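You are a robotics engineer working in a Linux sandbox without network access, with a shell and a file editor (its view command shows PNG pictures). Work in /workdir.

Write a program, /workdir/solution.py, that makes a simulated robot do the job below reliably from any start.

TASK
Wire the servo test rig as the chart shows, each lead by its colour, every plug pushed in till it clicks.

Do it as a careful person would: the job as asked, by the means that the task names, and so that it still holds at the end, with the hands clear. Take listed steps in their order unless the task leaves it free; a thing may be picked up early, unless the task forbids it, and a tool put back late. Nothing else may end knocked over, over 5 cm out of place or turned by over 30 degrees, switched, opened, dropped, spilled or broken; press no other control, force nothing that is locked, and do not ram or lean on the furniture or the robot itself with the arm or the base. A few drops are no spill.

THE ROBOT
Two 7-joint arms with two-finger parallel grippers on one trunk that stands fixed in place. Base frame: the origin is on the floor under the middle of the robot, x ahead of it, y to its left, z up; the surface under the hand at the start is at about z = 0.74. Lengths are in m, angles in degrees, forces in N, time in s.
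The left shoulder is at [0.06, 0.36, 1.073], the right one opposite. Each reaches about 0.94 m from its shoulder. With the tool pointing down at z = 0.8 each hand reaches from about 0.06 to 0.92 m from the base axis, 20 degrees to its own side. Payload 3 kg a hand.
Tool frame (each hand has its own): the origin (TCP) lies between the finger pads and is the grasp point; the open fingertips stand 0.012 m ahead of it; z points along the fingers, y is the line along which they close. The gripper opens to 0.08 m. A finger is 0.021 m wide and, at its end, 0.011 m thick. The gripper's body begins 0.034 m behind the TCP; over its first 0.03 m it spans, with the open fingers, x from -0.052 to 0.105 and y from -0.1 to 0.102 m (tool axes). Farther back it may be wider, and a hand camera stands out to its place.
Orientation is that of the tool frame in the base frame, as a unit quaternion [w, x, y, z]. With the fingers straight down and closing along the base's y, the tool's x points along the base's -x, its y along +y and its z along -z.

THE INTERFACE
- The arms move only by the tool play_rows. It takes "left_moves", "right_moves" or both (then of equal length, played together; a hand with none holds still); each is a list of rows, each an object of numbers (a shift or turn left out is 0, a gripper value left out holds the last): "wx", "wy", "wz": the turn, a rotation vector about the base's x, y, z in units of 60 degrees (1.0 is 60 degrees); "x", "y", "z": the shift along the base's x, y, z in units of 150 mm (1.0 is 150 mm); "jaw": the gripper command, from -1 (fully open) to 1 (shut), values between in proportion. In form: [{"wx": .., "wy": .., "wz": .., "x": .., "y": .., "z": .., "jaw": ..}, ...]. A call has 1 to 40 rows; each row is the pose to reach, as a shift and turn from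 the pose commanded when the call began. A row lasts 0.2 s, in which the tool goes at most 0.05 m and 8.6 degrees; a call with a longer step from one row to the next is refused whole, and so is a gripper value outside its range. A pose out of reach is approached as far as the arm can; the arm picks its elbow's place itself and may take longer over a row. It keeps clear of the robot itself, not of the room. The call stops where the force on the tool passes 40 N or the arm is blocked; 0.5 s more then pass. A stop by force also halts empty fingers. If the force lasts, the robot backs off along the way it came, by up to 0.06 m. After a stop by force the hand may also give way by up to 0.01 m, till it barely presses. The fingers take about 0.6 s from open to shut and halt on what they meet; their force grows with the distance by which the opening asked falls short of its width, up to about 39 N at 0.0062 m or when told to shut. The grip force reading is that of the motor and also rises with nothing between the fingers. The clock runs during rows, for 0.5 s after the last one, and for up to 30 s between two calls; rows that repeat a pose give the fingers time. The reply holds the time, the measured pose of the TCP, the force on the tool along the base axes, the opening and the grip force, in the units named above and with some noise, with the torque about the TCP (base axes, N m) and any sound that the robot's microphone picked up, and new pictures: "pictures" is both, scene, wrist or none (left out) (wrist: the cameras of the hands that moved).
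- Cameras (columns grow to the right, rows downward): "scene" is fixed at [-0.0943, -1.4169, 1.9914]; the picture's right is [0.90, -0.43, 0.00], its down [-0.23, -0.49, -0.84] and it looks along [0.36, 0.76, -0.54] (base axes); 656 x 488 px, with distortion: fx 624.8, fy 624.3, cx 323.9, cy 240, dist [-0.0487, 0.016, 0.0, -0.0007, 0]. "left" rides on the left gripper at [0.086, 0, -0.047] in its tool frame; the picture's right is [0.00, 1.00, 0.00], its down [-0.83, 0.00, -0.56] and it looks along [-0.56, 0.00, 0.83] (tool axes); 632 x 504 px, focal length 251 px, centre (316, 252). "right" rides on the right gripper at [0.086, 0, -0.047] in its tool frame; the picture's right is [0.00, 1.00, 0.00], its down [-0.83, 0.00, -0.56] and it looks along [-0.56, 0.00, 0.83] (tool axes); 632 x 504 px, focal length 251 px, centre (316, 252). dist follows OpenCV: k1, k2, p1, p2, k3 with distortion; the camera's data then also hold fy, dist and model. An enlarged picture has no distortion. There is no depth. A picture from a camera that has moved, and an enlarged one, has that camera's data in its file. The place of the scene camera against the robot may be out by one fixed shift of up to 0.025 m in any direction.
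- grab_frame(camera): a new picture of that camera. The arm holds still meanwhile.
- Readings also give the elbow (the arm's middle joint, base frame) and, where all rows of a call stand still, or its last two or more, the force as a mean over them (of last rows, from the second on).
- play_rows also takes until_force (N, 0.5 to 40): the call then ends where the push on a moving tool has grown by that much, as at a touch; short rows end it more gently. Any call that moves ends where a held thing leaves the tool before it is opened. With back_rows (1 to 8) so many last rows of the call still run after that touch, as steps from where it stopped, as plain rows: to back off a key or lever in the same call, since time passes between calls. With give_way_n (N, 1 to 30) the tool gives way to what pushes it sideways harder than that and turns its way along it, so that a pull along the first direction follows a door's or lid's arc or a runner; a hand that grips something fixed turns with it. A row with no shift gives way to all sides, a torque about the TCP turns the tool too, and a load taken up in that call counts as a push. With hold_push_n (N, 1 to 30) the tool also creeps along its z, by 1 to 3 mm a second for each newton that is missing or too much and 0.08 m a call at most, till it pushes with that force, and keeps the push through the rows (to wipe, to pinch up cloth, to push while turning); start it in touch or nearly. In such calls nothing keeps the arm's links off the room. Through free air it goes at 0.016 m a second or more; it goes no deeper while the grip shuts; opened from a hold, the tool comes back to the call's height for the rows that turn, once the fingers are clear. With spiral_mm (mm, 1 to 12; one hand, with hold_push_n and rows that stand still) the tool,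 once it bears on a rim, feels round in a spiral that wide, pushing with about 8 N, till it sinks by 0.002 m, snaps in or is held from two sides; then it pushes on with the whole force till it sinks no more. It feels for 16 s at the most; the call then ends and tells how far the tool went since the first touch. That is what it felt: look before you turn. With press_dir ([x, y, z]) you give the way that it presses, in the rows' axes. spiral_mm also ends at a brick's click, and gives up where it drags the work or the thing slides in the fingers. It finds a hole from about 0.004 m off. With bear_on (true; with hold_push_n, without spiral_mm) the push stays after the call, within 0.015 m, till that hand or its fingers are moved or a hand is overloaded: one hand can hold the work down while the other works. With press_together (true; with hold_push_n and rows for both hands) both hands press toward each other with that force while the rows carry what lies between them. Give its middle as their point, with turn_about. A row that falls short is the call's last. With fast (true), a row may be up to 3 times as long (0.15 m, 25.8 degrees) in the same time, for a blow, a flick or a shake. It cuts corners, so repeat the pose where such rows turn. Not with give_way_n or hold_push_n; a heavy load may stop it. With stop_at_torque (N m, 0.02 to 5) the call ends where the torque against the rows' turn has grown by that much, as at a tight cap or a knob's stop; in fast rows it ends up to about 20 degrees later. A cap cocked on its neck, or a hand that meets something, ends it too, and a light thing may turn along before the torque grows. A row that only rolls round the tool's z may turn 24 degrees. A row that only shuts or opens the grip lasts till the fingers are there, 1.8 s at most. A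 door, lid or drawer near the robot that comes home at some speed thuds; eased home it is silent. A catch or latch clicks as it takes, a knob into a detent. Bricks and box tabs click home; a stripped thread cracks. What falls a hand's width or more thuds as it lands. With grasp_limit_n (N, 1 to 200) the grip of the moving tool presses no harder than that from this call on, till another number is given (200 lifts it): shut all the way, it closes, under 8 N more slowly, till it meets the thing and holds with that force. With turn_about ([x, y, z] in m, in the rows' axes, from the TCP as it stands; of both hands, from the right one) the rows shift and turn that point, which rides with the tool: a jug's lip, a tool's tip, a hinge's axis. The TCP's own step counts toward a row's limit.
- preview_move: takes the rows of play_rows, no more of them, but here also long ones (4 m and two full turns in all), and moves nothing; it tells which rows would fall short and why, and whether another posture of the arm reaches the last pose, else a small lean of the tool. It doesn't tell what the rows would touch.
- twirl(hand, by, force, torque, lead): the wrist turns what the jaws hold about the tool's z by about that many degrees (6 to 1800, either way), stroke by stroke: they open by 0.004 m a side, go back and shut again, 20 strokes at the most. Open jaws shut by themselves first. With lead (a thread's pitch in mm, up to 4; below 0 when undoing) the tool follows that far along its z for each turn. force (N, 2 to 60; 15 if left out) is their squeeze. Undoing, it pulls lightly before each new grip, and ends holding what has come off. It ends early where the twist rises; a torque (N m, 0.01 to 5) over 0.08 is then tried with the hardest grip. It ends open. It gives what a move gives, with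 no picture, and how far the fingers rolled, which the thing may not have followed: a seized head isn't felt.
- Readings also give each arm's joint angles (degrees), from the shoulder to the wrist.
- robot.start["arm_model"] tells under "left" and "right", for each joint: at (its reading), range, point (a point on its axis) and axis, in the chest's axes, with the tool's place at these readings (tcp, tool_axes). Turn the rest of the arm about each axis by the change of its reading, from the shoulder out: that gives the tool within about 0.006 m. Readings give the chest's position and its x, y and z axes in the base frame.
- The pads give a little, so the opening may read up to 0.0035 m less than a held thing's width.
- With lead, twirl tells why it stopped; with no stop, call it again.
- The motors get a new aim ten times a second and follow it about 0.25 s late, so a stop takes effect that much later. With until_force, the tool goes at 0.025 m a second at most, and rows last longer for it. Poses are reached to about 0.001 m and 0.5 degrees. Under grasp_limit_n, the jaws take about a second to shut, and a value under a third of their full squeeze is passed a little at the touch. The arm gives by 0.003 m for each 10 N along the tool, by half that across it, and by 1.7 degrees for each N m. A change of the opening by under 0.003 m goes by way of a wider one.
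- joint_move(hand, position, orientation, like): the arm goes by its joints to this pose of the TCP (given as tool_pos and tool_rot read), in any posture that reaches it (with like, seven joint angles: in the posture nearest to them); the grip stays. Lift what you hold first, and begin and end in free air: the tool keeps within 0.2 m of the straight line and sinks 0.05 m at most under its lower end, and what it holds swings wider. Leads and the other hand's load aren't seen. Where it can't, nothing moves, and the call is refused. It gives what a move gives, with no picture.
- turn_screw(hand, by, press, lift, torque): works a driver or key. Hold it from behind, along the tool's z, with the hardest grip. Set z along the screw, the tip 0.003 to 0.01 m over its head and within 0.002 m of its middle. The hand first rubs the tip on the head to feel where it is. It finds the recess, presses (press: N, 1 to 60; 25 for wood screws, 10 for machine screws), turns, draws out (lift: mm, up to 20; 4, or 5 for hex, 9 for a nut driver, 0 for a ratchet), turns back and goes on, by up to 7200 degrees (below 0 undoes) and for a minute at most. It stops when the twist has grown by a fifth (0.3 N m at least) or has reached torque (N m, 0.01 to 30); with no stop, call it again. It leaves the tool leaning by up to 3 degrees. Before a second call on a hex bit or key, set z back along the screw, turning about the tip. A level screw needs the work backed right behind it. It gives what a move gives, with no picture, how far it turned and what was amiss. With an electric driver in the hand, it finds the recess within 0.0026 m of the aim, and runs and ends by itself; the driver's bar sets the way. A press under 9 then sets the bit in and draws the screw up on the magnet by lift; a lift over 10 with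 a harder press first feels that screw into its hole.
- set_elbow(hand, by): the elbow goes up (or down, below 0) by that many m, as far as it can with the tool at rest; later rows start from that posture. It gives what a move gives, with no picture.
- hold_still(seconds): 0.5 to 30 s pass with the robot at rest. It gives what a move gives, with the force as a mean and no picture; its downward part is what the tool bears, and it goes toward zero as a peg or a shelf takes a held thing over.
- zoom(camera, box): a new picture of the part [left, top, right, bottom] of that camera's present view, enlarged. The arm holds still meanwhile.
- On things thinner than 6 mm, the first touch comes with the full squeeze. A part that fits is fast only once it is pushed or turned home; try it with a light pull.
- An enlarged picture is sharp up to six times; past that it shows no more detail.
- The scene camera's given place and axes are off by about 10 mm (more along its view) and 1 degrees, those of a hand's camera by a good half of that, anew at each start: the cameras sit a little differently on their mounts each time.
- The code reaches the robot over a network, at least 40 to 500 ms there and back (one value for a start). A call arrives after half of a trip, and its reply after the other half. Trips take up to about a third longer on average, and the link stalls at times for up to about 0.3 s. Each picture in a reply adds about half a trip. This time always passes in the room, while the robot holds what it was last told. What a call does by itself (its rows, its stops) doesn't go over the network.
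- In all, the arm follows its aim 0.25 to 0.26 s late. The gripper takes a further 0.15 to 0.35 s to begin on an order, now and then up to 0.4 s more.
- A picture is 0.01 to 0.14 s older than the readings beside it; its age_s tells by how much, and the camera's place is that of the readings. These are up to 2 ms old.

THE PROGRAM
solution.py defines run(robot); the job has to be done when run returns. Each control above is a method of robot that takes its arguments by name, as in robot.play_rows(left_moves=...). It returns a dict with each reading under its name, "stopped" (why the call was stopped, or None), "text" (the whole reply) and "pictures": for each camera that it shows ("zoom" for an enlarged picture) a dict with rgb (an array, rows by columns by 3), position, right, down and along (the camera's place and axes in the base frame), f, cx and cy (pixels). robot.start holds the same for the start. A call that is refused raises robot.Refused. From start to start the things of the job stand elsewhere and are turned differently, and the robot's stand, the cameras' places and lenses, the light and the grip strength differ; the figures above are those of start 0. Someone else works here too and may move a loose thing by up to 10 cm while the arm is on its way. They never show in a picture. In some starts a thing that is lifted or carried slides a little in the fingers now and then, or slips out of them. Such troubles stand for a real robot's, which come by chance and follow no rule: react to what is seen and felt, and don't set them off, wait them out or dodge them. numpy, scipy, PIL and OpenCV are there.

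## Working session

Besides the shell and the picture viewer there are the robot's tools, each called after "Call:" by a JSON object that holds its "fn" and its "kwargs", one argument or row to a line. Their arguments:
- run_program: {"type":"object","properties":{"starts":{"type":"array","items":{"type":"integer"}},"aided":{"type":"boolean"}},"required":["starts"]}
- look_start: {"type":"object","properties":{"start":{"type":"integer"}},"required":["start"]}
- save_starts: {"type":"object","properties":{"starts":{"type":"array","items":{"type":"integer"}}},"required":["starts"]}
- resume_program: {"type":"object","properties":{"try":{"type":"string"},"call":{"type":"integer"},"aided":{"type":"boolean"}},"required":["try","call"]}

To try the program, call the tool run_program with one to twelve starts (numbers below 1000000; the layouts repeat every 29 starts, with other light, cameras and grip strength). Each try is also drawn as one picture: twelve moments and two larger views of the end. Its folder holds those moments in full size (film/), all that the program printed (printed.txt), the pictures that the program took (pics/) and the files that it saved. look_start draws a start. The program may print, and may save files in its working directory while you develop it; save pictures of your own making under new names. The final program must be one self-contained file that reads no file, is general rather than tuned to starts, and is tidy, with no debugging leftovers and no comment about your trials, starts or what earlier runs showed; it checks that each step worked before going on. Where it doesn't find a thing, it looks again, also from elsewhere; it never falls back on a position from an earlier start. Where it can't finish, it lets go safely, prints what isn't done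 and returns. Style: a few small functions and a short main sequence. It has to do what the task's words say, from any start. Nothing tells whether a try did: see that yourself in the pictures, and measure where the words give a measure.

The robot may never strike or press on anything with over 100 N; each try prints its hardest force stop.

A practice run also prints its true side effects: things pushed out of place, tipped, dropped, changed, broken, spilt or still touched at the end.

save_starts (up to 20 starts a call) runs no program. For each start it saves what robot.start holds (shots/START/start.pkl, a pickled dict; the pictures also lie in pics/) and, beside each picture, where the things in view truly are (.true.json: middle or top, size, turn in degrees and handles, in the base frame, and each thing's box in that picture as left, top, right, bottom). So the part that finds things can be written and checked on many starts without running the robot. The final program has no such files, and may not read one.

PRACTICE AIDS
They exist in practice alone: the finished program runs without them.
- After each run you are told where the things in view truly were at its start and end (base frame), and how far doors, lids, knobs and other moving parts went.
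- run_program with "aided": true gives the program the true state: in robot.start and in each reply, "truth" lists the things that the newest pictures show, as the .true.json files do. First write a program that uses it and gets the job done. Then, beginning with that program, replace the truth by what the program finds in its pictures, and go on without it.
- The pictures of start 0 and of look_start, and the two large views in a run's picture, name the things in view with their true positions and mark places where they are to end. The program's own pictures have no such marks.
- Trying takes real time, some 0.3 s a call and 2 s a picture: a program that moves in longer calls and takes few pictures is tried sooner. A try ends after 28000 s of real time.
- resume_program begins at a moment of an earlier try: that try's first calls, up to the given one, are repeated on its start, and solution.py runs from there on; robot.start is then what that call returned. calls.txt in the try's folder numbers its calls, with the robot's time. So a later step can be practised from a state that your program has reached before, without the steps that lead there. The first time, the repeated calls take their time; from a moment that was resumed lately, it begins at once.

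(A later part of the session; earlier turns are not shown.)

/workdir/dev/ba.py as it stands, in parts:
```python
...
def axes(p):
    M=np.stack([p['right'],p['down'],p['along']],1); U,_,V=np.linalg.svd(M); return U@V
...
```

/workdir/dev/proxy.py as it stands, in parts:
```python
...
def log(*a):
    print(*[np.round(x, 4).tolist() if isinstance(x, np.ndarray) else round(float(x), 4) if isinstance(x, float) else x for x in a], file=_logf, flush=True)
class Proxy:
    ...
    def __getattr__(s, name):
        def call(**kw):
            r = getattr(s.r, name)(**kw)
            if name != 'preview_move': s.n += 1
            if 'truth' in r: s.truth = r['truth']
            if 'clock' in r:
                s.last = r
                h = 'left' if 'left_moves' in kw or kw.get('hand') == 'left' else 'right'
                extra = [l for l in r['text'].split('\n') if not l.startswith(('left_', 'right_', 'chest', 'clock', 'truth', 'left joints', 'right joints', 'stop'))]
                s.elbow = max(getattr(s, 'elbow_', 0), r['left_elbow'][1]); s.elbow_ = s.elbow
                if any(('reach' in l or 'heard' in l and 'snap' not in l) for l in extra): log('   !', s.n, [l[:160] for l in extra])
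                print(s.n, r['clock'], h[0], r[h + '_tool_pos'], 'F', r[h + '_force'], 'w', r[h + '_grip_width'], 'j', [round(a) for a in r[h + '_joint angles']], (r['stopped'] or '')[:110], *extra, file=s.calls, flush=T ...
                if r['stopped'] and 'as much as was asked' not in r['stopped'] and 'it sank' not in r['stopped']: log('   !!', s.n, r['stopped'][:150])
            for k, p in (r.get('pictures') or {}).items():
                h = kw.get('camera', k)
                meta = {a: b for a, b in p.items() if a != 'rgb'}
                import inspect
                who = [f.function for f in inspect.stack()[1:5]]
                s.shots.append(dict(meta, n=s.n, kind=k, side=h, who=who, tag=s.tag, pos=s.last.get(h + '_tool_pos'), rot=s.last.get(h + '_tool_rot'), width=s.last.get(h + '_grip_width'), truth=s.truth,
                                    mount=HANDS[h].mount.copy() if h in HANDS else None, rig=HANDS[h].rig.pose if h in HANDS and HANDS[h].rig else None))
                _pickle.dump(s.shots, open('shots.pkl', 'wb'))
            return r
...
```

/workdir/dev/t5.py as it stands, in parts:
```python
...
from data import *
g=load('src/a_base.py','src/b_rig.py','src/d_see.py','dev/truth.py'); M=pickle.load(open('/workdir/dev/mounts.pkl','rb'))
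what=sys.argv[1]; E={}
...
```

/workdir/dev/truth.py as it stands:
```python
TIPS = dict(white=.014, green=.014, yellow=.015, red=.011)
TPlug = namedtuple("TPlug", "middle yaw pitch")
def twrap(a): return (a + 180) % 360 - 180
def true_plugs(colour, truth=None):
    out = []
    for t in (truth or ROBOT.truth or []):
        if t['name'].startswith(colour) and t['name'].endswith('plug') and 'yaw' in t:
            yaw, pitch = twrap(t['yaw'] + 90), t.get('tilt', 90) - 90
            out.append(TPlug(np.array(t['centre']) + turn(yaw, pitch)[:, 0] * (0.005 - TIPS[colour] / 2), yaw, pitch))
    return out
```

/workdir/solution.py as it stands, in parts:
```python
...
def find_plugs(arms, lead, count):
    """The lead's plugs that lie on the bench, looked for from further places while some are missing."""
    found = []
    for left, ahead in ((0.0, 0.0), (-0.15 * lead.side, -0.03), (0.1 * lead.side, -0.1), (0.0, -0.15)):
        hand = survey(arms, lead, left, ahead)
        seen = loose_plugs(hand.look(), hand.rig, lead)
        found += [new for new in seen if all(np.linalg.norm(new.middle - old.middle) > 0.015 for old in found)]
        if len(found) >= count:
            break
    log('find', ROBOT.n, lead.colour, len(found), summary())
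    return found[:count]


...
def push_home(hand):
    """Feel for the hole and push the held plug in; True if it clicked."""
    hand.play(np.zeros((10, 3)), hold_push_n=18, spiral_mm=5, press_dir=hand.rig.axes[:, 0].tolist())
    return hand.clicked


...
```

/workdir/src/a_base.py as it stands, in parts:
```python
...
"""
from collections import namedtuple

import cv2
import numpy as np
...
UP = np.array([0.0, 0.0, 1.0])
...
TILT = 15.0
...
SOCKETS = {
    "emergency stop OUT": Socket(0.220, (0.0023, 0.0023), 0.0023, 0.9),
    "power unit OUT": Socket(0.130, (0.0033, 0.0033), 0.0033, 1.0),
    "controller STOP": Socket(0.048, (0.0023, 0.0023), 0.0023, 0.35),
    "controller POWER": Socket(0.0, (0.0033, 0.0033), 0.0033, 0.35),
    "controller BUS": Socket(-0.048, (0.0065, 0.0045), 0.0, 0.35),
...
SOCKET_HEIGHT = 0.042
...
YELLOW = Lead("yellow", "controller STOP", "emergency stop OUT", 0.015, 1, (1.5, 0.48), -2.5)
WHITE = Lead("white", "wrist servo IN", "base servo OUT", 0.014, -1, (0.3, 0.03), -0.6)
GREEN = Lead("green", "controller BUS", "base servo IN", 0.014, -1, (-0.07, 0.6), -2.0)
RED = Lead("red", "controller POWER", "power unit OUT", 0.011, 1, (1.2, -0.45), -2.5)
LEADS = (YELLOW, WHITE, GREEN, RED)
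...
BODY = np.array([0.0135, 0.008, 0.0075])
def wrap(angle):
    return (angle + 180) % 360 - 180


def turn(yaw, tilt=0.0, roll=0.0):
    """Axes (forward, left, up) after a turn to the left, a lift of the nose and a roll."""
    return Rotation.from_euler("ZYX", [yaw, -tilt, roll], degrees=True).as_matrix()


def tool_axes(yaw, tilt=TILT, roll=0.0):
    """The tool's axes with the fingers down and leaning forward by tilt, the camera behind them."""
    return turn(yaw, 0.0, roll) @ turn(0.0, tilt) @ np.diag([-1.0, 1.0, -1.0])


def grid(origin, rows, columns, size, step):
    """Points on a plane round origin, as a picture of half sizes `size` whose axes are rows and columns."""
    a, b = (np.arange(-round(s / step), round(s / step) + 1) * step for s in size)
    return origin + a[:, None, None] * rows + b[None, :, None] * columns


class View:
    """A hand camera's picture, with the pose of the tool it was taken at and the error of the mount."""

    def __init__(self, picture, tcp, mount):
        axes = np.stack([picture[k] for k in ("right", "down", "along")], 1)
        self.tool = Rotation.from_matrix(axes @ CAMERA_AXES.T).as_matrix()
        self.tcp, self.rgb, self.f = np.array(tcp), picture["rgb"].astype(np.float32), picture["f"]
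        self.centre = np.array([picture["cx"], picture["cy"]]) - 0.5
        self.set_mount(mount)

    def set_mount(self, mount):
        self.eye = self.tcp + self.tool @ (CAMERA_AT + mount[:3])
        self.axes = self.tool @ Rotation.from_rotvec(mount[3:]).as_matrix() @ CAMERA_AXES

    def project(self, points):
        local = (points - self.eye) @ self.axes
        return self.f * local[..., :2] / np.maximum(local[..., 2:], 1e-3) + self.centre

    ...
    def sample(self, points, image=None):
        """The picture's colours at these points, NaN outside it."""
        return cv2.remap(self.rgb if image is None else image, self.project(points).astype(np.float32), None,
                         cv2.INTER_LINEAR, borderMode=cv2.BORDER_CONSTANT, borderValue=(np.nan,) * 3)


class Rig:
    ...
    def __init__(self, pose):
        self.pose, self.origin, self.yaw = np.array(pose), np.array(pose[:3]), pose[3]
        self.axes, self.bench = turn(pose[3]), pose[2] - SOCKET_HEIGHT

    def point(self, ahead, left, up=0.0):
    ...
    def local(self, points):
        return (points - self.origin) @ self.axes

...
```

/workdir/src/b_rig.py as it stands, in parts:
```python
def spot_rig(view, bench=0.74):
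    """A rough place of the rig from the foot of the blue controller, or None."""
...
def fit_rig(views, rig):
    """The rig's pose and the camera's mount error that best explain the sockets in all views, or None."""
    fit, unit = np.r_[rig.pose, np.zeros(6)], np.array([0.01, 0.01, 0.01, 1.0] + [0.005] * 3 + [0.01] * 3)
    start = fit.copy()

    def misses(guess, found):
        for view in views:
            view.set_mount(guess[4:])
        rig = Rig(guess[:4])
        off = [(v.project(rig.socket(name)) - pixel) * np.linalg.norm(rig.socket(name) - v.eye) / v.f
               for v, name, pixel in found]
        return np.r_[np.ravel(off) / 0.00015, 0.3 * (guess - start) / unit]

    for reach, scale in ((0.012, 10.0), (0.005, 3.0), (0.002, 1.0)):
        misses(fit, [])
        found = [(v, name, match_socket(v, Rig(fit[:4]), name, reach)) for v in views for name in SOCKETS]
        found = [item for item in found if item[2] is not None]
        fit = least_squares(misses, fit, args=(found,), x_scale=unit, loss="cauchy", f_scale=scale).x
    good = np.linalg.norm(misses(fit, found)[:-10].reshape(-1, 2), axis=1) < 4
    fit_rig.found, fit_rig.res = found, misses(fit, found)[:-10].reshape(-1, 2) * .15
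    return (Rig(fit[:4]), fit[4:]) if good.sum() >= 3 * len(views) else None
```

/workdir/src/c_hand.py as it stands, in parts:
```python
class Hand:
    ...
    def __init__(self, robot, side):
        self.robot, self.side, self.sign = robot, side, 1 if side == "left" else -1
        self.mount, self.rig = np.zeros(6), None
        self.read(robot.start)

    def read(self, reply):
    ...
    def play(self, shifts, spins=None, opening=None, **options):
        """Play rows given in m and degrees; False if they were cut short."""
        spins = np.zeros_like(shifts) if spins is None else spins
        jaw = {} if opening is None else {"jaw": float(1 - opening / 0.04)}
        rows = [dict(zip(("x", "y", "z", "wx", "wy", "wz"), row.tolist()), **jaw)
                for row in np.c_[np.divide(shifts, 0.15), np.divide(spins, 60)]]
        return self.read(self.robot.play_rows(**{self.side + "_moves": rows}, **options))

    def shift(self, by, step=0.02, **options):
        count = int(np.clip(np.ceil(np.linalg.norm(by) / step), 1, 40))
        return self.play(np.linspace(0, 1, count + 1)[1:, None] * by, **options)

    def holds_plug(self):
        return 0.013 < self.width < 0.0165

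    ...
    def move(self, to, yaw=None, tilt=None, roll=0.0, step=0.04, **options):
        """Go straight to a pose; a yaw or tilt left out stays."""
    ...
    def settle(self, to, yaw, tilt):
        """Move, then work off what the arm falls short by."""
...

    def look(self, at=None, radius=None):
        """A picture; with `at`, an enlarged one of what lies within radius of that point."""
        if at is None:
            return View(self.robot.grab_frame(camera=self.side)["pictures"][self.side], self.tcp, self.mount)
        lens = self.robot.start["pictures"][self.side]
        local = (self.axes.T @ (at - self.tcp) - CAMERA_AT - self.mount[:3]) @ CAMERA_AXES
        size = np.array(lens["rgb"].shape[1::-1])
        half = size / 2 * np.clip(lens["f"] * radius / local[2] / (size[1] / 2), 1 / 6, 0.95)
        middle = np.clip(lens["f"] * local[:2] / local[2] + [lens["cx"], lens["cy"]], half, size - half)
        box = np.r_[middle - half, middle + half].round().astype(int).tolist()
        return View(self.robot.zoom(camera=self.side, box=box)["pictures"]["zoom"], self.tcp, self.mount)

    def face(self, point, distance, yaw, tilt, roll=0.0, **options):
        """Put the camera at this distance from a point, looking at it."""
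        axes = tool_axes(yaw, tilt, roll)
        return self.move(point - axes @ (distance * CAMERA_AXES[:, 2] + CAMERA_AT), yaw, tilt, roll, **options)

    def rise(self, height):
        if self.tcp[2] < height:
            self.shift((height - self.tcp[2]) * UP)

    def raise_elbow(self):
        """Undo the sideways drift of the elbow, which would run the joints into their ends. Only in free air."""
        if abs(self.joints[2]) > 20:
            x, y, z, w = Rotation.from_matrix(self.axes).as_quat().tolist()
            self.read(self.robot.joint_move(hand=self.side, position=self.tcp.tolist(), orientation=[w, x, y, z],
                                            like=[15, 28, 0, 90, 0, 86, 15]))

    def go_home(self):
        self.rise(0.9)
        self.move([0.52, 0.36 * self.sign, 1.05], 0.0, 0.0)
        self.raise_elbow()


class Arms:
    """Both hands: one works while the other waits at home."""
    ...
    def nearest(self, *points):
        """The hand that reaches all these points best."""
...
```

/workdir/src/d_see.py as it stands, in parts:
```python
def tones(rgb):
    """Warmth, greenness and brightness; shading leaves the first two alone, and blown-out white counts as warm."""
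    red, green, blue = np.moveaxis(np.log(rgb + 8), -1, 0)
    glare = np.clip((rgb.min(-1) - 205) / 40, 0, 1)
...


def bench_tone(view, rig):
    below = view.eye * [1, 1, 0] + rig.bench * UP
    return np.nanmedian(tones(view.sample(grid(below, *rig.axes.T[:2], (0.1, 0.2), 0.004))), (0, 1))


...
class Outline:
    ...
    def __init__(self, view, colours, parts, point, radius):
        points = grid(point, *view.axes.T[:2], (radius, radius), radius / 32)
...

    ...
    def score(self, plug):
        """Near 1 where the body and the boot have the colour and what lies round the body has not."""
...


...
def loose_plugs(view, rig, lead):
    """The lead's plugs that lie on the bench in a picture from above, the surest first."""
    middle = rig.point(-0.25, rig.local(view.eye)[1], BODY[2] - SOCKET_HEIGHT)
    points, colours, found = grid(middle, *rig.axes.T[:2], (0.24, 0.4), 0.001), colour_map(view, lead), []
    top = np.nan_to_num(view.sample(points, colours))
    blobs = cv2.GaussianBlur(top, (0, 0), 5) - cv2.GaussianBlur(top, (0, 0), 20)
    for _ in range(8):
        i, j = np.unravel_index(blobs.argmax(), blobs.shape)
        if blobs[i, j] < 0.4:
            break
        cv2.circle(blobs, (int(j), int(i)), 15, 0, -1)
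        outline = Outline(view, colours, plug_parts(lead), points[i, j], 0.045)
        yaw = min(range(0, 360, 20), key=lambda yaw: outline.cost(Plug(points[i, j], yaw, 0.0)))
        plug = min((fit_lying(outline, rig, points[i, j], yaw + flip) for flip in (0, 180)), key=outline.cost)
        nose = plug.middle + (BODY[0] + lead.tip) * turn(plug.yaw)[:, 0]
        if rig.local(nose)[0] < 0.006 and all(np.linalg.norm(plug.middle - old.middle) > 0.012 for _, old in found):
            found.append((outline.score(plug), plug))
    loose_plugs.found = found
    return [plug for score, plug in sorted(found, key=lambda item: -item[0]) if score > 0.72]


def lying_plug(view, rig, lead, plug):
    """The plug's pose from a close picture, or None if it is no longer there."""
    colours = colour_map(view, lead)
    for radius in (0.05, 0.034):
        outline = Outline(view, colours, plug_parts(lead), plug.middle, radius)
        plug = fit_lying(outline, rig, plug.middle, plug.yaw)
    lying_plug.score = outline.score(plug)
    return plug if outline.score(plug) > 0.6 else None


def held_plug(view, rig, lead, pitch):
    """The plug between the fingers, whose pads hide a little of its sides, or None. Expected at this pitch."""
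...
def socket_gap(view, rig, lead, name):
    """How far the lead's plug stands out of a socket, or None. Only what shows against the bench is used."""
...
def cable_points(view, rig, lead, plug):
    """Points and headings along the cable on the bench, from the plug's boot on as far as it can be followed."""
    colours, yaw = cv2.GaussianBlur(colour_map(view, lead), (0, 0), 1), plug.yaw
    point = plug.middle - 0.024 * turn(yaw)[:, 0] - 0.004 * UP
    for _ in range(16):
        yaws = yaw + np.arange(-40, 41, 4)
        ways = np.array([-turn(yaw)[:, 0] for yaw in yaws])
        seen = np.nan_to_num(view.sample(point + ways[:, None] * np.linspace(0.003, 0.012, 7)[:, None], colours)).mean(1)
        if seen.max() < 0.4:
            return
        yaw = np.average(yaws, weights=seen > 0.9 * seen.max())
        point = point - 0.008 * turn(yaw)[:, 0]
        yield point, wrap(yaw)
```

```bash
cd /workdir && python3 - <<'E'
s=open('src/a_base.py').read()
s=s.replace('''    def __init__(self, picture, tcp, mount):
''','''    def __init__(self, picture, tcp, mount, bench_tone=None):
''').replace('''        self.centre = np.array([picture["cx"], picture["cy"]]) - 0.5
''','''        self.centre, self.bench_tone = np.array([picture["cx"], picture["cy"]]) - 0.5, bench_tone
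''')
s=s.replace('''self.axes, self.bench = turn(pose[3]), pose[2] - SOCKET_HEIGHT''','''self.axes, self.bench = turn(pose[3]), pose[2] - SOCKET_HEIGHT
        self.ahead = self.axes[:, 0]''').replace("self.pose, self.origin, self.yaw = np.array(pose), np.array(pose[:3]), pose[3]","self.pose, self.origin, self.yaw = np.array(pose), np.array(pose[:3]), pose[3]")
open('src/a_base.py','w').write(s)
s=open('src/b_rig.py').read()
s=s.replace("((0.012, 10.0), (0.005, 3.0), (0.002, 1.0))","((0.014, 10.0), (0.006, 3.0), (0.002, 1.0))")
s=s.replace(".reshape(-1, 2) * .15\n",".reshape(-1, 2) * .15  # dev\n").replace("good.sum() >= 3 * len(views)","good.sum() >= 3.5 * len(views)")
open('src/b_rig.py','w').write(s)
s=open('src/c_hand.py').read()
s=s.replace("self.mount, self.rig = np.zeros(6), None","self.mount, self.rig, self.bench_tone = np.zeros(6), None, None")
a=s.index("    def look("); b=s.index("    def face(")
s=s[:a]+'''    def look(self, at=None, radius=None):
        """A picture; with `at`, an enlarged one of what lies within radius of that point."""
        if at is None:
            picture = self.robot.grab_frame(camera=self.side)["pictures"][self.side]
        else:
            lens = self.robot.start["pictures"][self.side]
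            whole = View(lens, self.tcp, self.mount)
            whole.tool = self.axes
            whole.set_mount(self.mount)
            size = np.array(lens["rgb"].shape[1::-1])
            half = size / 2 * np.clip(2 * whole.f * radius / ((at - whole.eye) @ whole.axes[:, 2]) / size[1], 1 / 6, 0.95)
            middle = np.clip(whole.project(at), half, size - half)
            box = np.r_[middle - half, middle + half].round().astype(int).tolist()
            picture = self.robot.zoom(camera=self.side, box=box)["pictures"]["zoom"]
        return View(picture, self.tcp, self.mount, self.bench_tone)

'''+s[b:]
s=s.replace('''            self.read(self.robot.joint_move(hand=self.side, position=self.tcp.tolist(), orientation=[w, x, y, z],
                                            like=[15, 28, 0, 90, 0, 86, 15]))
''','''            with suppress(self.robot.Refused):
                self.read(self.robot.joint_move(hand=self.side, position=self.tcp.tolist(), orientation=[w, x, y, z],
                                                like=[15, 28, 0, 90, 0, 86, 15]))
''')
open('src/c_hand.py','w').write(s)
s=open('src/a_base.py').read()
s=s.replace("from collections import namedtuple\n","from collections import namedtuple\nfrom contextlib import suppress\n")
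open('src/a_base.py','w').write(s)
s=open('src/d_see.py').read()
s=s.replace('''    below = view.eye * [1, 1, 0] + rig.bench * UP
    return np.nanmedian(tones(view.sample(grid(below, *rig.axes.T[:2], (0.1, 0.2), 0.004))), (0, 1))''','''    middle = rig.point(-0.15, rig.local(view.eye)[1], -SOCKET_HEIGHT)
    return np.nanmedian(tones(view.sample(grid(middle, *rig.axes.T[:2], (0.1, 0.25), 0.004))), (0, 1))''')
s=s.replace('''        if rig.local(nose)[0] < 0.006 and all(np.linalg.norm(plug.middle - old.middle) > 0.012 for _, old in found):
''','''        ahead, left, _ = rig.local(nose)
        if ahead < 0.006 and abs(left) < 0.52 and all(np.linalg.norm(plug.middle - old.middle) > 0.012 for _, old in found):
''').replace("if score > 0.72]","if score > 0.74]").replace("    return plug if outline.score(plug) > 0.6 else None\n\n\ndef held_plug","    return plug if outline.score(plug) > 0.72 else None\n\n\ndef held_plug")
s=s.replace("for _ in range(16):","for _ in range(28):")
import re
s=re.sub(r'^(    \w+\.(found|score) = .*)$',r'\1  # dev',s,flags=re.M)
open('src/d_see.py','w').write(s)
E
cat > src/e_plan.py <<'E'
def calibrate(hand, known):
    """Find the rig, the camera's mount error and the bench's tone; True if the views agree."""
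    for across in (0.1, 0.0, 0.2):
        hand.face(np.array([0.74, across * hand.sign, 0.76]), 0.32, 0.0, 0.0, opening=0.08)
        overview = hand.look()
        rig = spot_rig(overview) or known
        if rig is None:
            continue
        middle, views = rig.point(0.0, 0.05 if hand.sign > 0 else -0.12), []
        for pose in ((0.22, 0, 0, 0), (0.19, -30, 15, 0), (0.17, -10, 22, 20), (0.15, 0, 32, 0),
                     (0.17, 10, 22, -20), (0.19, 30, 15, 0)):
            hand.face(middle, *pose)
            views.append(hand.look())
        fit = fit_rig(views, rig)
        log('calib', hand.side, rig.pose, len(fit_rig.found), fit and fit[0].pose, fit and fit[1])  # dev
        if fit is not None:
            hand.rig, hand.mount = fit
            hand.bench_tone = bench_tone(overview, hand.rig)
            return True
    return False


def survey(arms, ahead, left):
    """A picture of the bench round a place before the rig, from above."""
    point = arms.busy.rig.point(ahead, left, -SOCKET_HEIGHT)
    hand = arms.nearest(point)
    hand.rise(0.87)
    hand.face(point, 0.33, hand.rig.yaw, -25.0, opening=0.08)
    hand.raise_elbow()
    return hand.look()


def find_plugs(arms, lead, count):
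    """The lead's plugs that lie on the bench, looked for from further places while some are missing."""
    found = []
    for ahead, outward in ((-0.12, 0.17), (-0.12, 0.02), (-0.22, 0.25), (-0.27, 0.1)):
        seen = loose_plugs(survey(arms, ahead, outward * lead.side), arms.busy.rig, lead)
        found += [new for new in seen if all(np.linalg.norm(new.middle - old.middle) > 0.015 for old in found)]
        log('find', ROBOT.n, lead.colour, count, [(round(float(s), 2), *np.round(arms.busy.rig.local(p.middle)[:2] * 1e3).astype(int).tolist(), round(p.yaw)) for s, p in loose_plugs.found if s > .5])  # dev
        if len(found) >= count:
            break
    return found[:count]


def unseated(arms, lead):
    """The lead's sockets without a plug fully in, each with how far one stands out or None if it is empty."""
    names = (lead.first, lead.second)
    left = np.mean([SOCKETS[name].left for name in names])
    hand = arms.nearest(arms.busy.rig.point(0.0, left))
    hand.rise(0.87)
    hand.move(hand.rig.point(-0.025, left, 0.17), hand.rig.yaw, -3.0)
    view = hand.look(hand.rig.point(-0.03, left), 0.105)
    gaps = {name: socket_gap(view, hand.rig, lead, name) for name in names}
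    log('gaps', ROBOT.n, lead.colour, [(socket_gap(view, hand.rig, lead, n) is not None, np.round(np.array(socket_gap.score) * [1, 1e3], 2).tolist()) for n in names])  # dev
    return {name: gap for name, gap in gaps.items() if gap is None or gap > 0.003}


def has_room(hand, tcp, yaw):
    """Whether the wrist can turn that far and the hand, down on the bench, stays clear of the rig."""
    outline = np.array([[0.039, 0.045, 0], [0.039, -0.045, 0], [0.02, 0.102, 0], [0.02, -0.102, 0], [-0.11, 0, 0]])
    return -120 < yaw * hand.sign < 100 and hand.rig.local(tcp + outline @ turn(yaw).T)[:, 0].max() < -0.003


def plan_grip(hand, plug, flip=0):
    """The TCP's place and yaw for a grip on the plug from behind (with flip 180, from in front), or None."""
    facing = wrap(plug.yaw - flip)
    for back, skew in ((0.0035, 0), (0.0035, 7), (0.0035, 14), (0.007, 7), (0.007, 17)):
        tcp = plug.middle - back * turn(facing)[:, 0] + 0.0085 * UP
        yaw = facing - np.clip(facing - hand.rig.yaw, -skew, skew)
        if has_room(hand, tcp, yaw):
            return tcp, yaw
    return None


def grasp(hand, tcp, yaw):
    """Come down on a plug and close; a cable caught with it is left by gripping a little higher."""
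    if not hand.move(tcp + 0.025 * UP, yaw, TILT):
        return False
    ok = hand.move(tcp, yaw, TILT, until_force=6)
    hand.grip(0.0)
    log('   grasp', ROBOT.n, hand.side, tcp, 'yaw', yaw, 'ok', ok, hand.tcp - tcp, 'width', hand.width)  # dev
    if hand.width > 0.0165:
        hand.grip(0.03)
        hand.shift(0.004 * UP)
        hand.grip(0.0)
    return hand.holds_plug()


def pick(hand, lead, plug, flip=0, higher=0.0):
    """Look at the plug again from close by, grip it and lift it."""
    grip = plan_grip(hand, plug, flip)
    for _ in range(3):
        if not hand.move(grip[0] + turn(grip[1]) @ [-0.02, 0, 0.07], grip[1], TILT, opening=0.034):
            return False
        expected, plug = plug, lying_plug(hand.look(plug.middle, 0.05), hand.rig, lead, plug)
        grip = plug and plan_grip(hand, plug, flip)
        if grip is None or lying_plug.score < .85: log('   close look', ROBOT.n, lying_plug.score, plug)  # dev
        if grip is None:
            return False
        if np.linalg.norm(plug.middle - expected.middle) < 0.01 and abs(wrap(plug.yaw - expected.yaw)) < 20:
            break
    return grasp(hand, grip[0] + higher * UP, grip[1]) and hand.shift(0.028 * UP, step=0.01)


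def let_go(hand):
    hand.grip(0.03)
    hand.shift(0.05 * UP - 0.008 * hand.rig.ahead, step=0.012)


def put_down(hand, spot, yaw):
    """Carry the held plug to a spot, first away from the rig, and lower it onto the bench."""
    start, height = hand.tcp, hand.rig.bench + 0.045
    aside = [min(spot[0], start[0]), start[1] + (spot[1] - start[1]) / 4, max(start[2], height)]
    carried = (hand.move(aside, hand.angles[0] + (yaw - hand.angles[0]) / 3, TILT, step=0.02)
               and hand.move([*spot[:2], height], yaw, TILT, step=0.02))
    if hand.holds_plug():
        hand.shift((hand.rig.bench + 0.018 - hand.tcp[2]) * UP, until_force=5)
    return carried and hand.holds_plug()


def drag_by_cable(arms, lead, plug):
    """Draw a plug away from the rig, where the hand has no room for it, by its cable."""
    view = survey(arms, -0.12, arms.busy.rig.local(plug.middle)[1])
    hand = arms.busy
    for point, heading in list(cable_points(view, hand.rig, lead, plug))[1:]:
        yaw = wrap(2 * heading) / 2
        tcp, yaw = np.r_[point[:2], hand.rig.bench + 0.014], yaw - np.clip(yaw, -30, 30)
        if has_room(hand, tcp, yaw) and hand.move(tcp + 0.07 * UP, yaw, TILT, opening=0.028):
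            hand.move(tcp, yaw, TILT, until_force=4)
            hand.grip(0.0)
            log('   cable', ROBOT.n, tcp, yaw, hand.tcp - tcp, hand.width)  # dev
            if hand.width > 0.0005:
                hand.shift(0.006 * UP)
                hand.shift(-0.08 * hand.rig.ahead, until_force=5)
            let_go(hand)
            return
    log('   no cable grip', ROBOT.n)  # dev


def move_plug(arms, lead, plug, spot, yaw):
    """Lay a plug at a spot, pointing this way; False if it only got part of the way."""
    hand = arms.nearest(plug.middle, spot)
    for flip in (0, 180):
        if plan_grip(hand, plug, flip):
            laid = pick(hand, lead, plug, flip, 0.003) and put_down(hand, spot, np.clip(wrap(yaw - flip), -95, 95))
            let_go(hand)
            return laid
    drag_by_cable(arms, lead, plug)
    return False


def lay_out(arms, lead, towards, ahead, outward, yaw):
    """Move the plug that lies farthest in a direction to a spot given from the lead's first socket."""
    rig = arms.busy.rig
    spot = rig.point(ahead, SOCKETS[lead.first].left + lead.side * outward)
    for _ in range(3):
        plugs = sorted(find_plugs(arms, lead, 2), key=lambda plug: rig.local(plug.middle)[:2] @ towards)
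        if not plugs or move_plug(arms, lead, plugs[-1], spot, rig.yaw + lead.side * yaw):
            return


def push_home(hand):
    """Feel for the hole and push the held plug in; True if it clicked."""
    hand.play(np.zeros((10, 3)), hold_push_n=18, spiral_mm=5, press_dir=hand.rig.ahead.tolist())
    return hand.clicked


def measure_hold(hand, lead, name):
    """The tilt that levels the held plug and the way from the TCP to its nose, or None if it sits badly."""
    if not hand.move(hand.rig.point(-0.115, SOCKETS[name].left, 0.025), hand.rig.yaw, -10.0, step=0.025):
        return None
    view = hand.look(hand.tcp + 0.008 * hand.axes[:, 2], 0.024)
    plug = held_plug(view, hand.rig, lead, hand.angles[1] - TILT)
    log('   held', ROBOT.n, hand.side, held_plug.score, hand.width, plug and (hand.angles[1] - plug.pitch), plug and turn(hand.rig.yaw, plug.pitch).T @ (plug.middle - hand.tcp))  # dev
    if plug is None:
        return None
    level = hand.angles[1] - plug.pitch
    tilt = np.clip(level, TILT - 1, TILT + 9)
    nose = plug.middle + (BODY[0] + lead.tip) * turn(plug.yaw, plug.pitch)[:, 0]
    nose = tool_axes(0.0, tilt) @ (hand.axes.T @ (nose - hand.tcp) * [1, 0, 1])
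    fine = abs(tilt - level) < 4.5 and -0.001 < nose[0] - BODY[0] - lead.tip < 0.014 and -0.016 < nose[2] < -0.005
    return (tilt, hand.rig.axes @ nose) if fine else None


def plug_in(hand, lead, name):
    """Carry the held plug to its socket and push it in; True if it clicked."""
    rig = hand.rig
    hand.rise(rig.origin[2] + 0.025)
    for _ in range(3):
        hold = hand.holds_plug() and measure_hold(hand, lead, name)
        if not hold:
            return False
        tilt, touching = hold[0], rig.socket(name) - hold[1]
        if not (hand.move(touching - 0.015 * rig.ahead, rig.yaw, tilt, step=0.015)
                and hand.settle(touching - 0.005 * rig.ahead, rig.yaw, tilt)):
            return False
        ok = push_home(hand)
        log('   push', ROBOT.n, name, ok, hand.tcp - touching - lead.tip * rig.ahead, hand.width)  # dev
        if ok:
            return True
        hand.shift(-0.03 * rig.ahead, step=0.005)
    return False


def push_again(arms, name, gap):
    """Take hold of a plug that stands out of its socket and push it home."""
    hand = arms.nearest(arms.busy.rig.socket(name))
    tcp = hand.rig.point(-BODY[0] - gap - 0.005, SOCKETS[name].left, 0.009)
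    if hand.move(tcp + 0.07 * UP, hand.rig.yaw, TILT, opening=0.03) and grasp(hand, tcp, hand.rig.yaw):
        push_home(hand)
    log('   again', ROBOT.n, name, hand.clicked)  # dev
    let_go(hand)


def connect(arms, lead, name, plug):
    """Put a loose plug into its socket, or else lay it where the next try can take it well."""
    rig, outward = arms.busy.rig, lead.side if name == lead.second else -lead.side
    hand = arms.nearest(plug.middle, rig.socket(name))
    spot, yaw = rig.point(-0.21, SOCKETS[name].left), rig.yaw + 60 * outward
    if plan_grip(hand, plug) is None:
        move_plug(arms, lead, plug, spot, yaw)
        return
    if pick(hand, lead, plug) and not plug_in(hand, lead, name) and hand.holds_plug():
        put_down(hand, spot, yaw)
    let_go(hand)


def wire(arms, lead, undone):
    """Work on a lead till both its plugs are seen to be home, or no more can be done."""
    for _ in range(8):
        name, gap = next(iter(undone.items()))
        if gap is not None:
            push_again(arms, name, gap)
        else:
            plugs, socket = find_plugs(arms, lead, list(undone.values()).count(None)), arms.busy.rig.socket(name)
            if not plugs:
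                return
            connect(arms, lead, name, min(plugs, key=lambda plug: np.linalg.norm(plug.middle - socket)))
        undone = unseated(arms, lead)
        if not undone:
            return


def run(robot):
    arms = Arms(robot)
    for y in (0.4, -0.4):
        hand = arms.nearest([0.7, y, 0.8])
        if not calibrate(hand, arms.idle.rig):
            hand.go_home()
            print("Not done: the rig's sockets were not found, so no lead is plugged in.")
            return
    for outer, inner in ((GREEN, WHITE), (RED, YELLOW)):
        lay_out(arms, outer, [0, -outer.side], -0.29, 0.10, -60)
        lay_out(arms, outer, [1, 0], -0.27, 0.36, 70)
        lay_out(arms, inner, [0, inner.side], -0.18, 0.22, 70)
    todo = {lead: dict.fromkeys((lead.first, lead.second)) for lead in LEADS}
    for _ in range(3):
        for lead, undone in todo.items():
            wire(arms, lead, undone)
        todo = {lead: undone for lead in LEADS[::-1] if (undone := unseated(arms, lead))}
        if not todo:
            break
    arms.busy.go_home()
    for lead, undone in todo.items():
        print(f"Not done: the {lead.colour} lead is not home in {' and '.join(undone)}.")
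E
cat > dev/build.sh <<'E'
#!/bin/bash
cd /workdir
python3 - "$@" <<'P'
import sys
parts=[open(f'src/{n}.py').read().strip('\n') for n in ('a_base','b_rig','d_see','c_hand','e_plan')]
s='\n\n\n'.join(parts)+'\n'
if sys.argv[1:]==['final']:
    s=''.join(l for l in s.splitlines(True) if not l.rstrip().endswith('# dev'))
else:
    s+=''.join(open(f).read() for f in ['dev/truth.py']+sys.argv[1:]+['dev/proxy.py'])
compile(s,'solution.py','exec'); open('solution.py','w').write(s)
P
E
chmod +x dev/build.sh; sed -i "s/mount=HANDS\[h\].mount.copy()/tone=HANDS[h].bench_tone if h in HANDS else None, mount=HANDS[h].mount.copy()/" dev/proxy.py; dev/build.sh; wc -l solution.py
```

```text
758 solution.py
```

Call:
{"fn": "run_program", "kwargs": {
  "starts": [29,41,48,103,211,302]
}}

```text
start 29: the program ran to its end; ended at 477 s after 309 calls; force stops 0; side effects: none; picture: runs/011_start29/film.png
truly, at the start (base frame, m): yellow stop lead middle [0.569, 0.209, 0.743]; yellow stop plug middle [0.673, 0.199, 0.747], turned -110.0 degrees; yellow stop plug middle [0.656, 0.15, 0.747], turned -110.0 degrees; red power lead middle [0.54, 0.338, 0.743]; red power plug middle [0.636, 0.375, 0.747], turned -83.0 degrees; red power plug middle [0.642, 0.324, 0.747], turned -83.0 degrees; green bus lead middle [0.587, -0.11, 0.743]; green bus plug middle [0.669, -0.046, 0.747], turned -66.0 degrees; green bus plug middle [0.69, -0.093, 0.747], turned -66.0 degrees; white bus lead middle [0.605, 0.056, 0.743]; white bus plug middle [0.698, 0.104, 0.747], turned -77.0 degrees; white bus plug middle [0.71, 0.054, 0.747], turned -77.0 degrees; green trial ball middle [0.715, -0.295, 0.758], turned 90.0 degrees; orange jaw middle [0.567, -0.386, 0.748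], turned 120.0 degrees; red trial ball middle [0.715, -0.345, 0.758], turned 90.0 degrees; white jaw middle [0.628, -0.387, 0.748], turned 120.0 degrees
truly, at the end (base frame, m): yellow stop lead middle [0.663, 0.298, 0.762]; yellow stop plug middle [0.753, 0.385, 0.782], turned -90.0 degrees; yellow stop plug middle [0.753, 0.213, 0.782], turned -90.0 degrees; red power lead middle [0.657, 0.229, 0.762]; red power plug middle [0.751, 0.295, 0.782], turned -90.0 degrees; red power plug middle [0.751, 0.165, 0.782], turned -90.0 degrees; green bus lead middle [0.663, 0.028, 0.766]; green bus plug middle [0.752, 0.117, 0.782], turned -90.0 degrees; green bus plug middle [0.752, -0.062, 0.782], turned -90.0 degrees; white bus lead middle [0.66, -0.029, 0.763]; white bus plug middle [0.752, 0.047, 0.782], turned -90.0 degrees; white bus plug middle [0.753, -0.107, 0.782], turned -90.0 degrees; orange jaw middle [0.567, -0.386, 0.748], turned 120.0 degrees; white jaw middle [0.628, -0.387, 0.748], turned 120.0 degrees; red trial ball middle [0.715, -0.345, 0.758], turned 90.0 degrees; yellow trial ball middle [0.715, -0.395, 0.758], turned 90.0 degrees

start 41: the program ran to its end; ended at 1884 s after 926 calls; force stops 0; side effects: none; picture: runs/011_start41/film.png
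truly, at the start (base frame, m): yellow stop lead middle [0.588, 0.145, 0.743]; yellow stop plug middle [0.693, 0.141, 0.747], turned -104.0 degrees; yellow stop plug middle [0.677, 0.091, 0.747], turned -107.0 degrees; red power lead middle [0.519, 0.175, 0.744]; red power plug middle [0.624, 0.174, 0.747], turned -104.0 degrees; red power plug middle [0.606, 0.125, 0.748], turned -105.0 degrees; green bus lead middle [0.579, -0.091, 0.745]; green bus plug middle [0.68, -0.135, 0.747], turned -124.0 degrees; green bus plug middle [0.639, -0.169, 0.747], turned -125.0 degrees; white bus lead middle [0.584, -0.037, 0.744]; white bus plug middle [0.655, 0.034, 0.747], turned -62.0 degrees; white bus plug middle [0.688, -0.008, 0.747], turned -62.0 degrees; green trial ball middle [0.715, -0.395, 0.758], turned 90.0 degrees; red trial ball middle [0.715, -0.445, 0.758], turned 90.0 degrees; white jaw middle [0.628, -0.487, 0.748], turned 120.0 degrees; orange jaw middle [0.566, -0.486, 0.748], turned 120.0 degrees
truly, at the end (base frame, m): yellow stop lead middle [0.663, 0.198, 0.762]; yellow stop plug middle [0.753, 0.285, 0.782], turned -90.0 degrees; yellow stop plug middle [0.753, 0.113, 0.782], turned -90.0 degrees; red power lead middle [0.657, 0.129, 0.763]; red power plug middle [0.751, 0.195, 0.782], turned -90.0 degrees; red power plug middle [0.751, 0.065, 0.782], turned -90.0 degrees; green bus lead middle [0.645, -0.058, 0.759]; green bus plug middle [0.751, 0.015, 0.782], turned -83.0 degrees; green bus plug middle [0.564, -0.162, 0.748], turned 38.0 degrees; white bus lead middle [0.663, -0.118, 0.763]; white bus plug middle [0.752, -0.052, 0.782], turned -93.0 degrees; white bus plug middle [0.752, -0.207, 0.782], turned -91.0 degrees; orange jaw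 middle [0.566, -0.486, 0.748], turned 120.0 degrees; white jaw middle [0.628, -0.487, 0.748], turned 120.0 degrees; green trial ball middle [0.715, -0.395, 0.758], turned 90.0 degrees; red trial ball middle [0.715, -0.445, 0.758], turned 90.0 degrees
Not done: the green lead is not home in base servo IN.

start 48: the program ran to its end; ended at 558 s after 304 calls; force stops 0; side effects: none; picture: runs/011_start48/film.png
truly, at the start (base frame, m): yellow stop lead middle [0.568, 0.24, 0.743]; yellow stop plug middle [0.673, 0.232, 0.747], turned -108.0 degrees; yellow stop plug middle [0.656, 0.183, 0.747], turned -108.0 degrees; red power lead middle [0.567, 0.369, 0.743]; red power plug middle [0.669, 0.363, 0.747], turned -108.0 degrees; red power plug middle [0.653, 0.313, 0.747], turned -108.0 degrees; green bus lead middle [0.581, -0.101, 0.743]; green bus plug middle [0.668, -0.043, 0.747], turned -71.0 degrees; green bus plug middle [0.686, -0.092, 0.747], turned -71.0 degrees; white bus lead middle [0.574, 0.081, 0.743]; white bus plug middle [0.677, 0.1, 0.747], turned -94.0 degrees; white bus plug middle [0.673, 0.048, 0.747], turned -94.0 degrees; green trial ball middle [0.715, -0.295, 0.758], turned 90.0 degrees; red trial ball middle [0.715, -0.345, 0.758], turned 90.0 degrees; white jaw middle [0.628, -0.387, 0.748], turned 120.0 degrees; yellow trial ball middle [0.715, -0.395, 0.758], turned 90.0 degrees
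truly, at the end (base frame, m): yellow stop lead middle [0.664, 0.298, 0.762]; yellow stop plug middle [0.753, 0.385, 0.782], turned -90.0 degrees; yellow stop plug middle [0.753, 0.213, 0.782], turned -90.0 degrees; red power lead middle [0.657, 0.23, 0.761]; red power plug middle [0.751, 0.295, 0.782], turned -90.0 degrees; red power plug middle [0.75, 0.165, 0.781], turned -90.0 degrees; green bus lead middle [0.663, 0.027, 0.766]; green bus plug middle [0.753, 0.117, 0.782], turned -90.0 degrees; green bus plug middle [0.752, -0.063, 0.782], turned -90.0 degrees; white bus lead middle [0.66, -0.029, 0.763]; white bus plug middle [0.752, 0.047, 0.782], turned -90.0 degrees; white bus plug middle [0.752, -0.107, 0.782], turned -90.0 degrees; orange jaw middle [0.566, -0.386, 0.748], turned 120.0 degrees; white jaw middle [0.628, -0.387, 0.748], turned 120.0 degrees; red trial ball middle [0.715, -0.345, 0.758], turned 90.0 degrees; yellow trial ball middle [0.715, -0.395, 0.758], turned 90.0 degrees

start 103: the program ran to its end; ended at 474 s after 308 calls; force stops 0; side effects: none; picture: runs/011_start103/film.png
truly, at the start (base frame, m): yellow stop lead middle [0.557, 0.117, 0.746]; yellow stop plug middle [0.66, 0.102, 0.747], turned -115.0 degrees; yellow stop plug middle [0.64, 0.054, 0.747], turned -111.0 degrees; red power lead middle [0.532, 0.172, 0.743]; red power plug middle [0.598, 0.251, 0.747], turned -54.0 degrees; red power plug middle [0.628, 0.209, 0.747], turned -54.0 degrees; green bus lead middle [0.524, -0.064, 0.743]; green bus plug middle [0.627, -0.076, 0.747], turned -111.0 degrees; green bus plug middle [0.609, -0.125, 0.747], turned -111.0 degrees; white bus lead middle [0.611, 0.011, 0.743]; white bus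 plug middle [0.715, 0.024, 0.747], turned -97.0 degrees; white bus plug middle [0.709, -0.027, 0.747], turned -97.0 degrees; green trial ball middle [0.715, -0.395, 0.758], turned 90.0 degrees; red trial ball middle [0.715, -0.445, 0.758], turned 90.0 degrees; orange jaw middle [0.567, -0.486, 0.748], turned 120.0 degrees; white jaw middle [0.628, -0.487, 0.748], turned 120.0 degrees
truly, at the end (base frame, m): yellow stop lead middle [0.664, 0.198, 0.762]; yellow stop plug middle [0.753, 0.285, 0.782], turned -90.0 degrees; yellow stop plug middle [0.753, 0.113, 0.782], turned -90.0 degrees; red power lead middle [0.657, 0.129, 0.762]; red power plug middle [0.751, 0.195, 0.782], turned -90.0 degrees; red power plug middle [0.751, 0.065, 0.782], turned -90.0 degrees; green bus lead middle [0.663, -0.072, 0.766]; green bus plug middle [0.753, 0.017, 0.782], turned -90.0 degrees; green bus plug middle [0.753, -0.163, 0.782], turned -90.0 degrees; white bus lead middle [0.66, -0.129, 0.763]; white bus plug middle [0.753, -0.053, 0.782], turned -90.0 degrees; white bus plug middle [0.752, -0.207, 0.782], turned -90.0 degrees; orange jaw middle [0.567, -0.486, 0.748], turned 120.0 degrees; white jaw middle [0.628, -0.487, 0.748], turned 120.0 degrees; green trial ball middle [0.715, -0.395, 0.758], turned 90.0 degrees; red trial ball middle [0.715, -0.445, 0.758], turned 90.0 degrees

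start 211: the program ran to its end; ended at 497 s after 298 calls; force stops 0; side effects: none; picture: runs/011_start211/film.png
truly, at the start (base frame, m): yellow stop lead middle [0.567, 0.166, 0.743]; yellow stop plug middle [0.671, 0.166, 0.747], turned -105.0 degrees; yellow stop plug middle [0.658, 0.115, 0.747], turned -105.0 degrees; red power lead middle [0.617, 0.251, 0.743]; red power plug middle [0.71, 0.295, 0.747], turned -79.0 degrees; red power plug middle [0.719, 0.244, 0.747], turned -79.0 degrees; green bus lead middle [0.585, -0.114, 0.743]; green bus plug middle [0.689, -0.115, 0.747], turned -105.0 degrees; green bus plug middle [0.676, -0.165, 0.747], turned -105.0 degrees; white bus lead middle [0.536, 0.048, 0.743]; white bus plug middle [0.638, 0.07, 0.747], turned -92.0 degrees; white bus plug middle [0.636, 0.018, 0.747], turned -92.0 degrees; nut pack middle [0.915, 0.455, 0.757], turned -92.0 degrees; green trial ball middle [0.715, -0.395, 0.758], turned 90.0 degrees
truly, at the end (base frame, m): yellow stop lead middle [0.664, 0.2, 0.762]; yellow stop plug middle [0.753, 0.285, 0.782], turned -90.0 degrees; yellow stop plug middle [0.753, 0.113, 0.782], turned -90.0 degrees; red power lead middle [0.658, 0.131, 0.763]; red power plug middle [0.751, 0.195, 0.782], turned -91.0 degrees; red power plug middle [0.751, 0.065, 0.782], turned -90.0 degrees; green bus lead middle [0.663, -0.073, 0.766]; green bus plug middle [0.752, 0.017, 0.782], turned -90.0 degrees; green bus plug middle [0.753, -0.163, 0.782], turned -90.0 degrees; white bus lead middle [0.66, -0.129, 0.763]; white bus plug middle [0.752, -0.053, 0.782], turned -90.0 degrees; white bus plug middle [0.752, -0.207, 0.782], turned -90.0 degrees; orange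 jaw middle [0.566, -0.486, 0.748], turned 120.0 degrees; white jaw middle [0.628, -0.487, 0.748], turned 120.0 degrees; green trial ball middle [0.715, -0.395, 0.758], turned 90.0 degrees; red trial ball middle [0.715, -0.445, 0.758], turned 90.0 degrees

start 302: the program ran to its end; ended at 2358 s after 1079 calls; force stops 0; side effects: none; picture: runs/011_start302/film.png
truly, at the start (base frame, m): yellow stop lead middle [0.588, 0.145, 0.743]; yellow stop plug middle [0.693, 0.141, 0.747], turned -104.0 degrees; yellow stop plug middle [0.677, 0.091, 0.747], turned -107.0 degrees; red power lead middle [0.519, 0.175, 0.744]; red power plug middle [0.624, 0.174, 0.747], turned -104.0 degrees; red power plug middle [0.606, 0.125, 0.748], turned -105.0 degrees; green bus lead middle [0.579, -0.091, 0.745]; green bus plug middle [0.68, -0.135, 0.747], turned -124.0 degrees; green bus plug middle [0.639, -0.169, 0.747], turned -125.0 degrees; white bus lead middle [0.584, -0.037, 0.744]; white bus plug middle [0.655, 0.034, 0.747], turned -62.0 degrees; white bus plug middle [0.688, -0.008, 0.747], turned -62.0 degrees; green trial ball middle [0.715, -0.395, 0.758], turned 90.0 degrees; nut pack middle [0.915, 0.455, 0.757], turned -92.0 degrees; orange jaw middle [0.566, -0.486, 0.748], turned 120.0 degrees
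truly, at the end (base frame, m): yellow stop lead middle [0.664, 0.197, 0.762]; yellow stop plug middle [0.753, 0.285, 0.782], turned -90.0 degrees; yellow stop plug middle [0.753, 0.113, 0.782], turned -90.0 degrees; red power lead middle [0.657, 0.129, 0.763]; red power plug middle [0.751, 0.195, 0.782], turned -90.0 degrees; red power plug middle [0.751, 0.065, 0.782], turned -90.0 degrees; green bus lead middle [0.644, -0.058, 0.759]; green bus plug middle [0.751, 0.015, 0.782], turned -84.0 degrees; green bus plug middle [0.564, -0.161, 0.748], turned 34.0 degrees; white bus lead middle [0.662, -0.12, 0.762]; white bus plug middle [0.752, -0.052, 0.782], turned -92.0 degrees; white bus plug middle [0.752, -0.206, 0.782], turned -91.0 degrees; orange jaw middle [0.566, -0.486, 0.748], turned 120.0 degrees; white jaw middle [0.628, -0.487, 0.748], turned 120.0 degrees; green trial ball middle [0.715, -0.395, 0.758], turned 90.0 degrees; red trial ball middle [0.715, -0.445, 0.758], turned 90.0 degrees
Not done: the green lead is not home in base servo IN.
```

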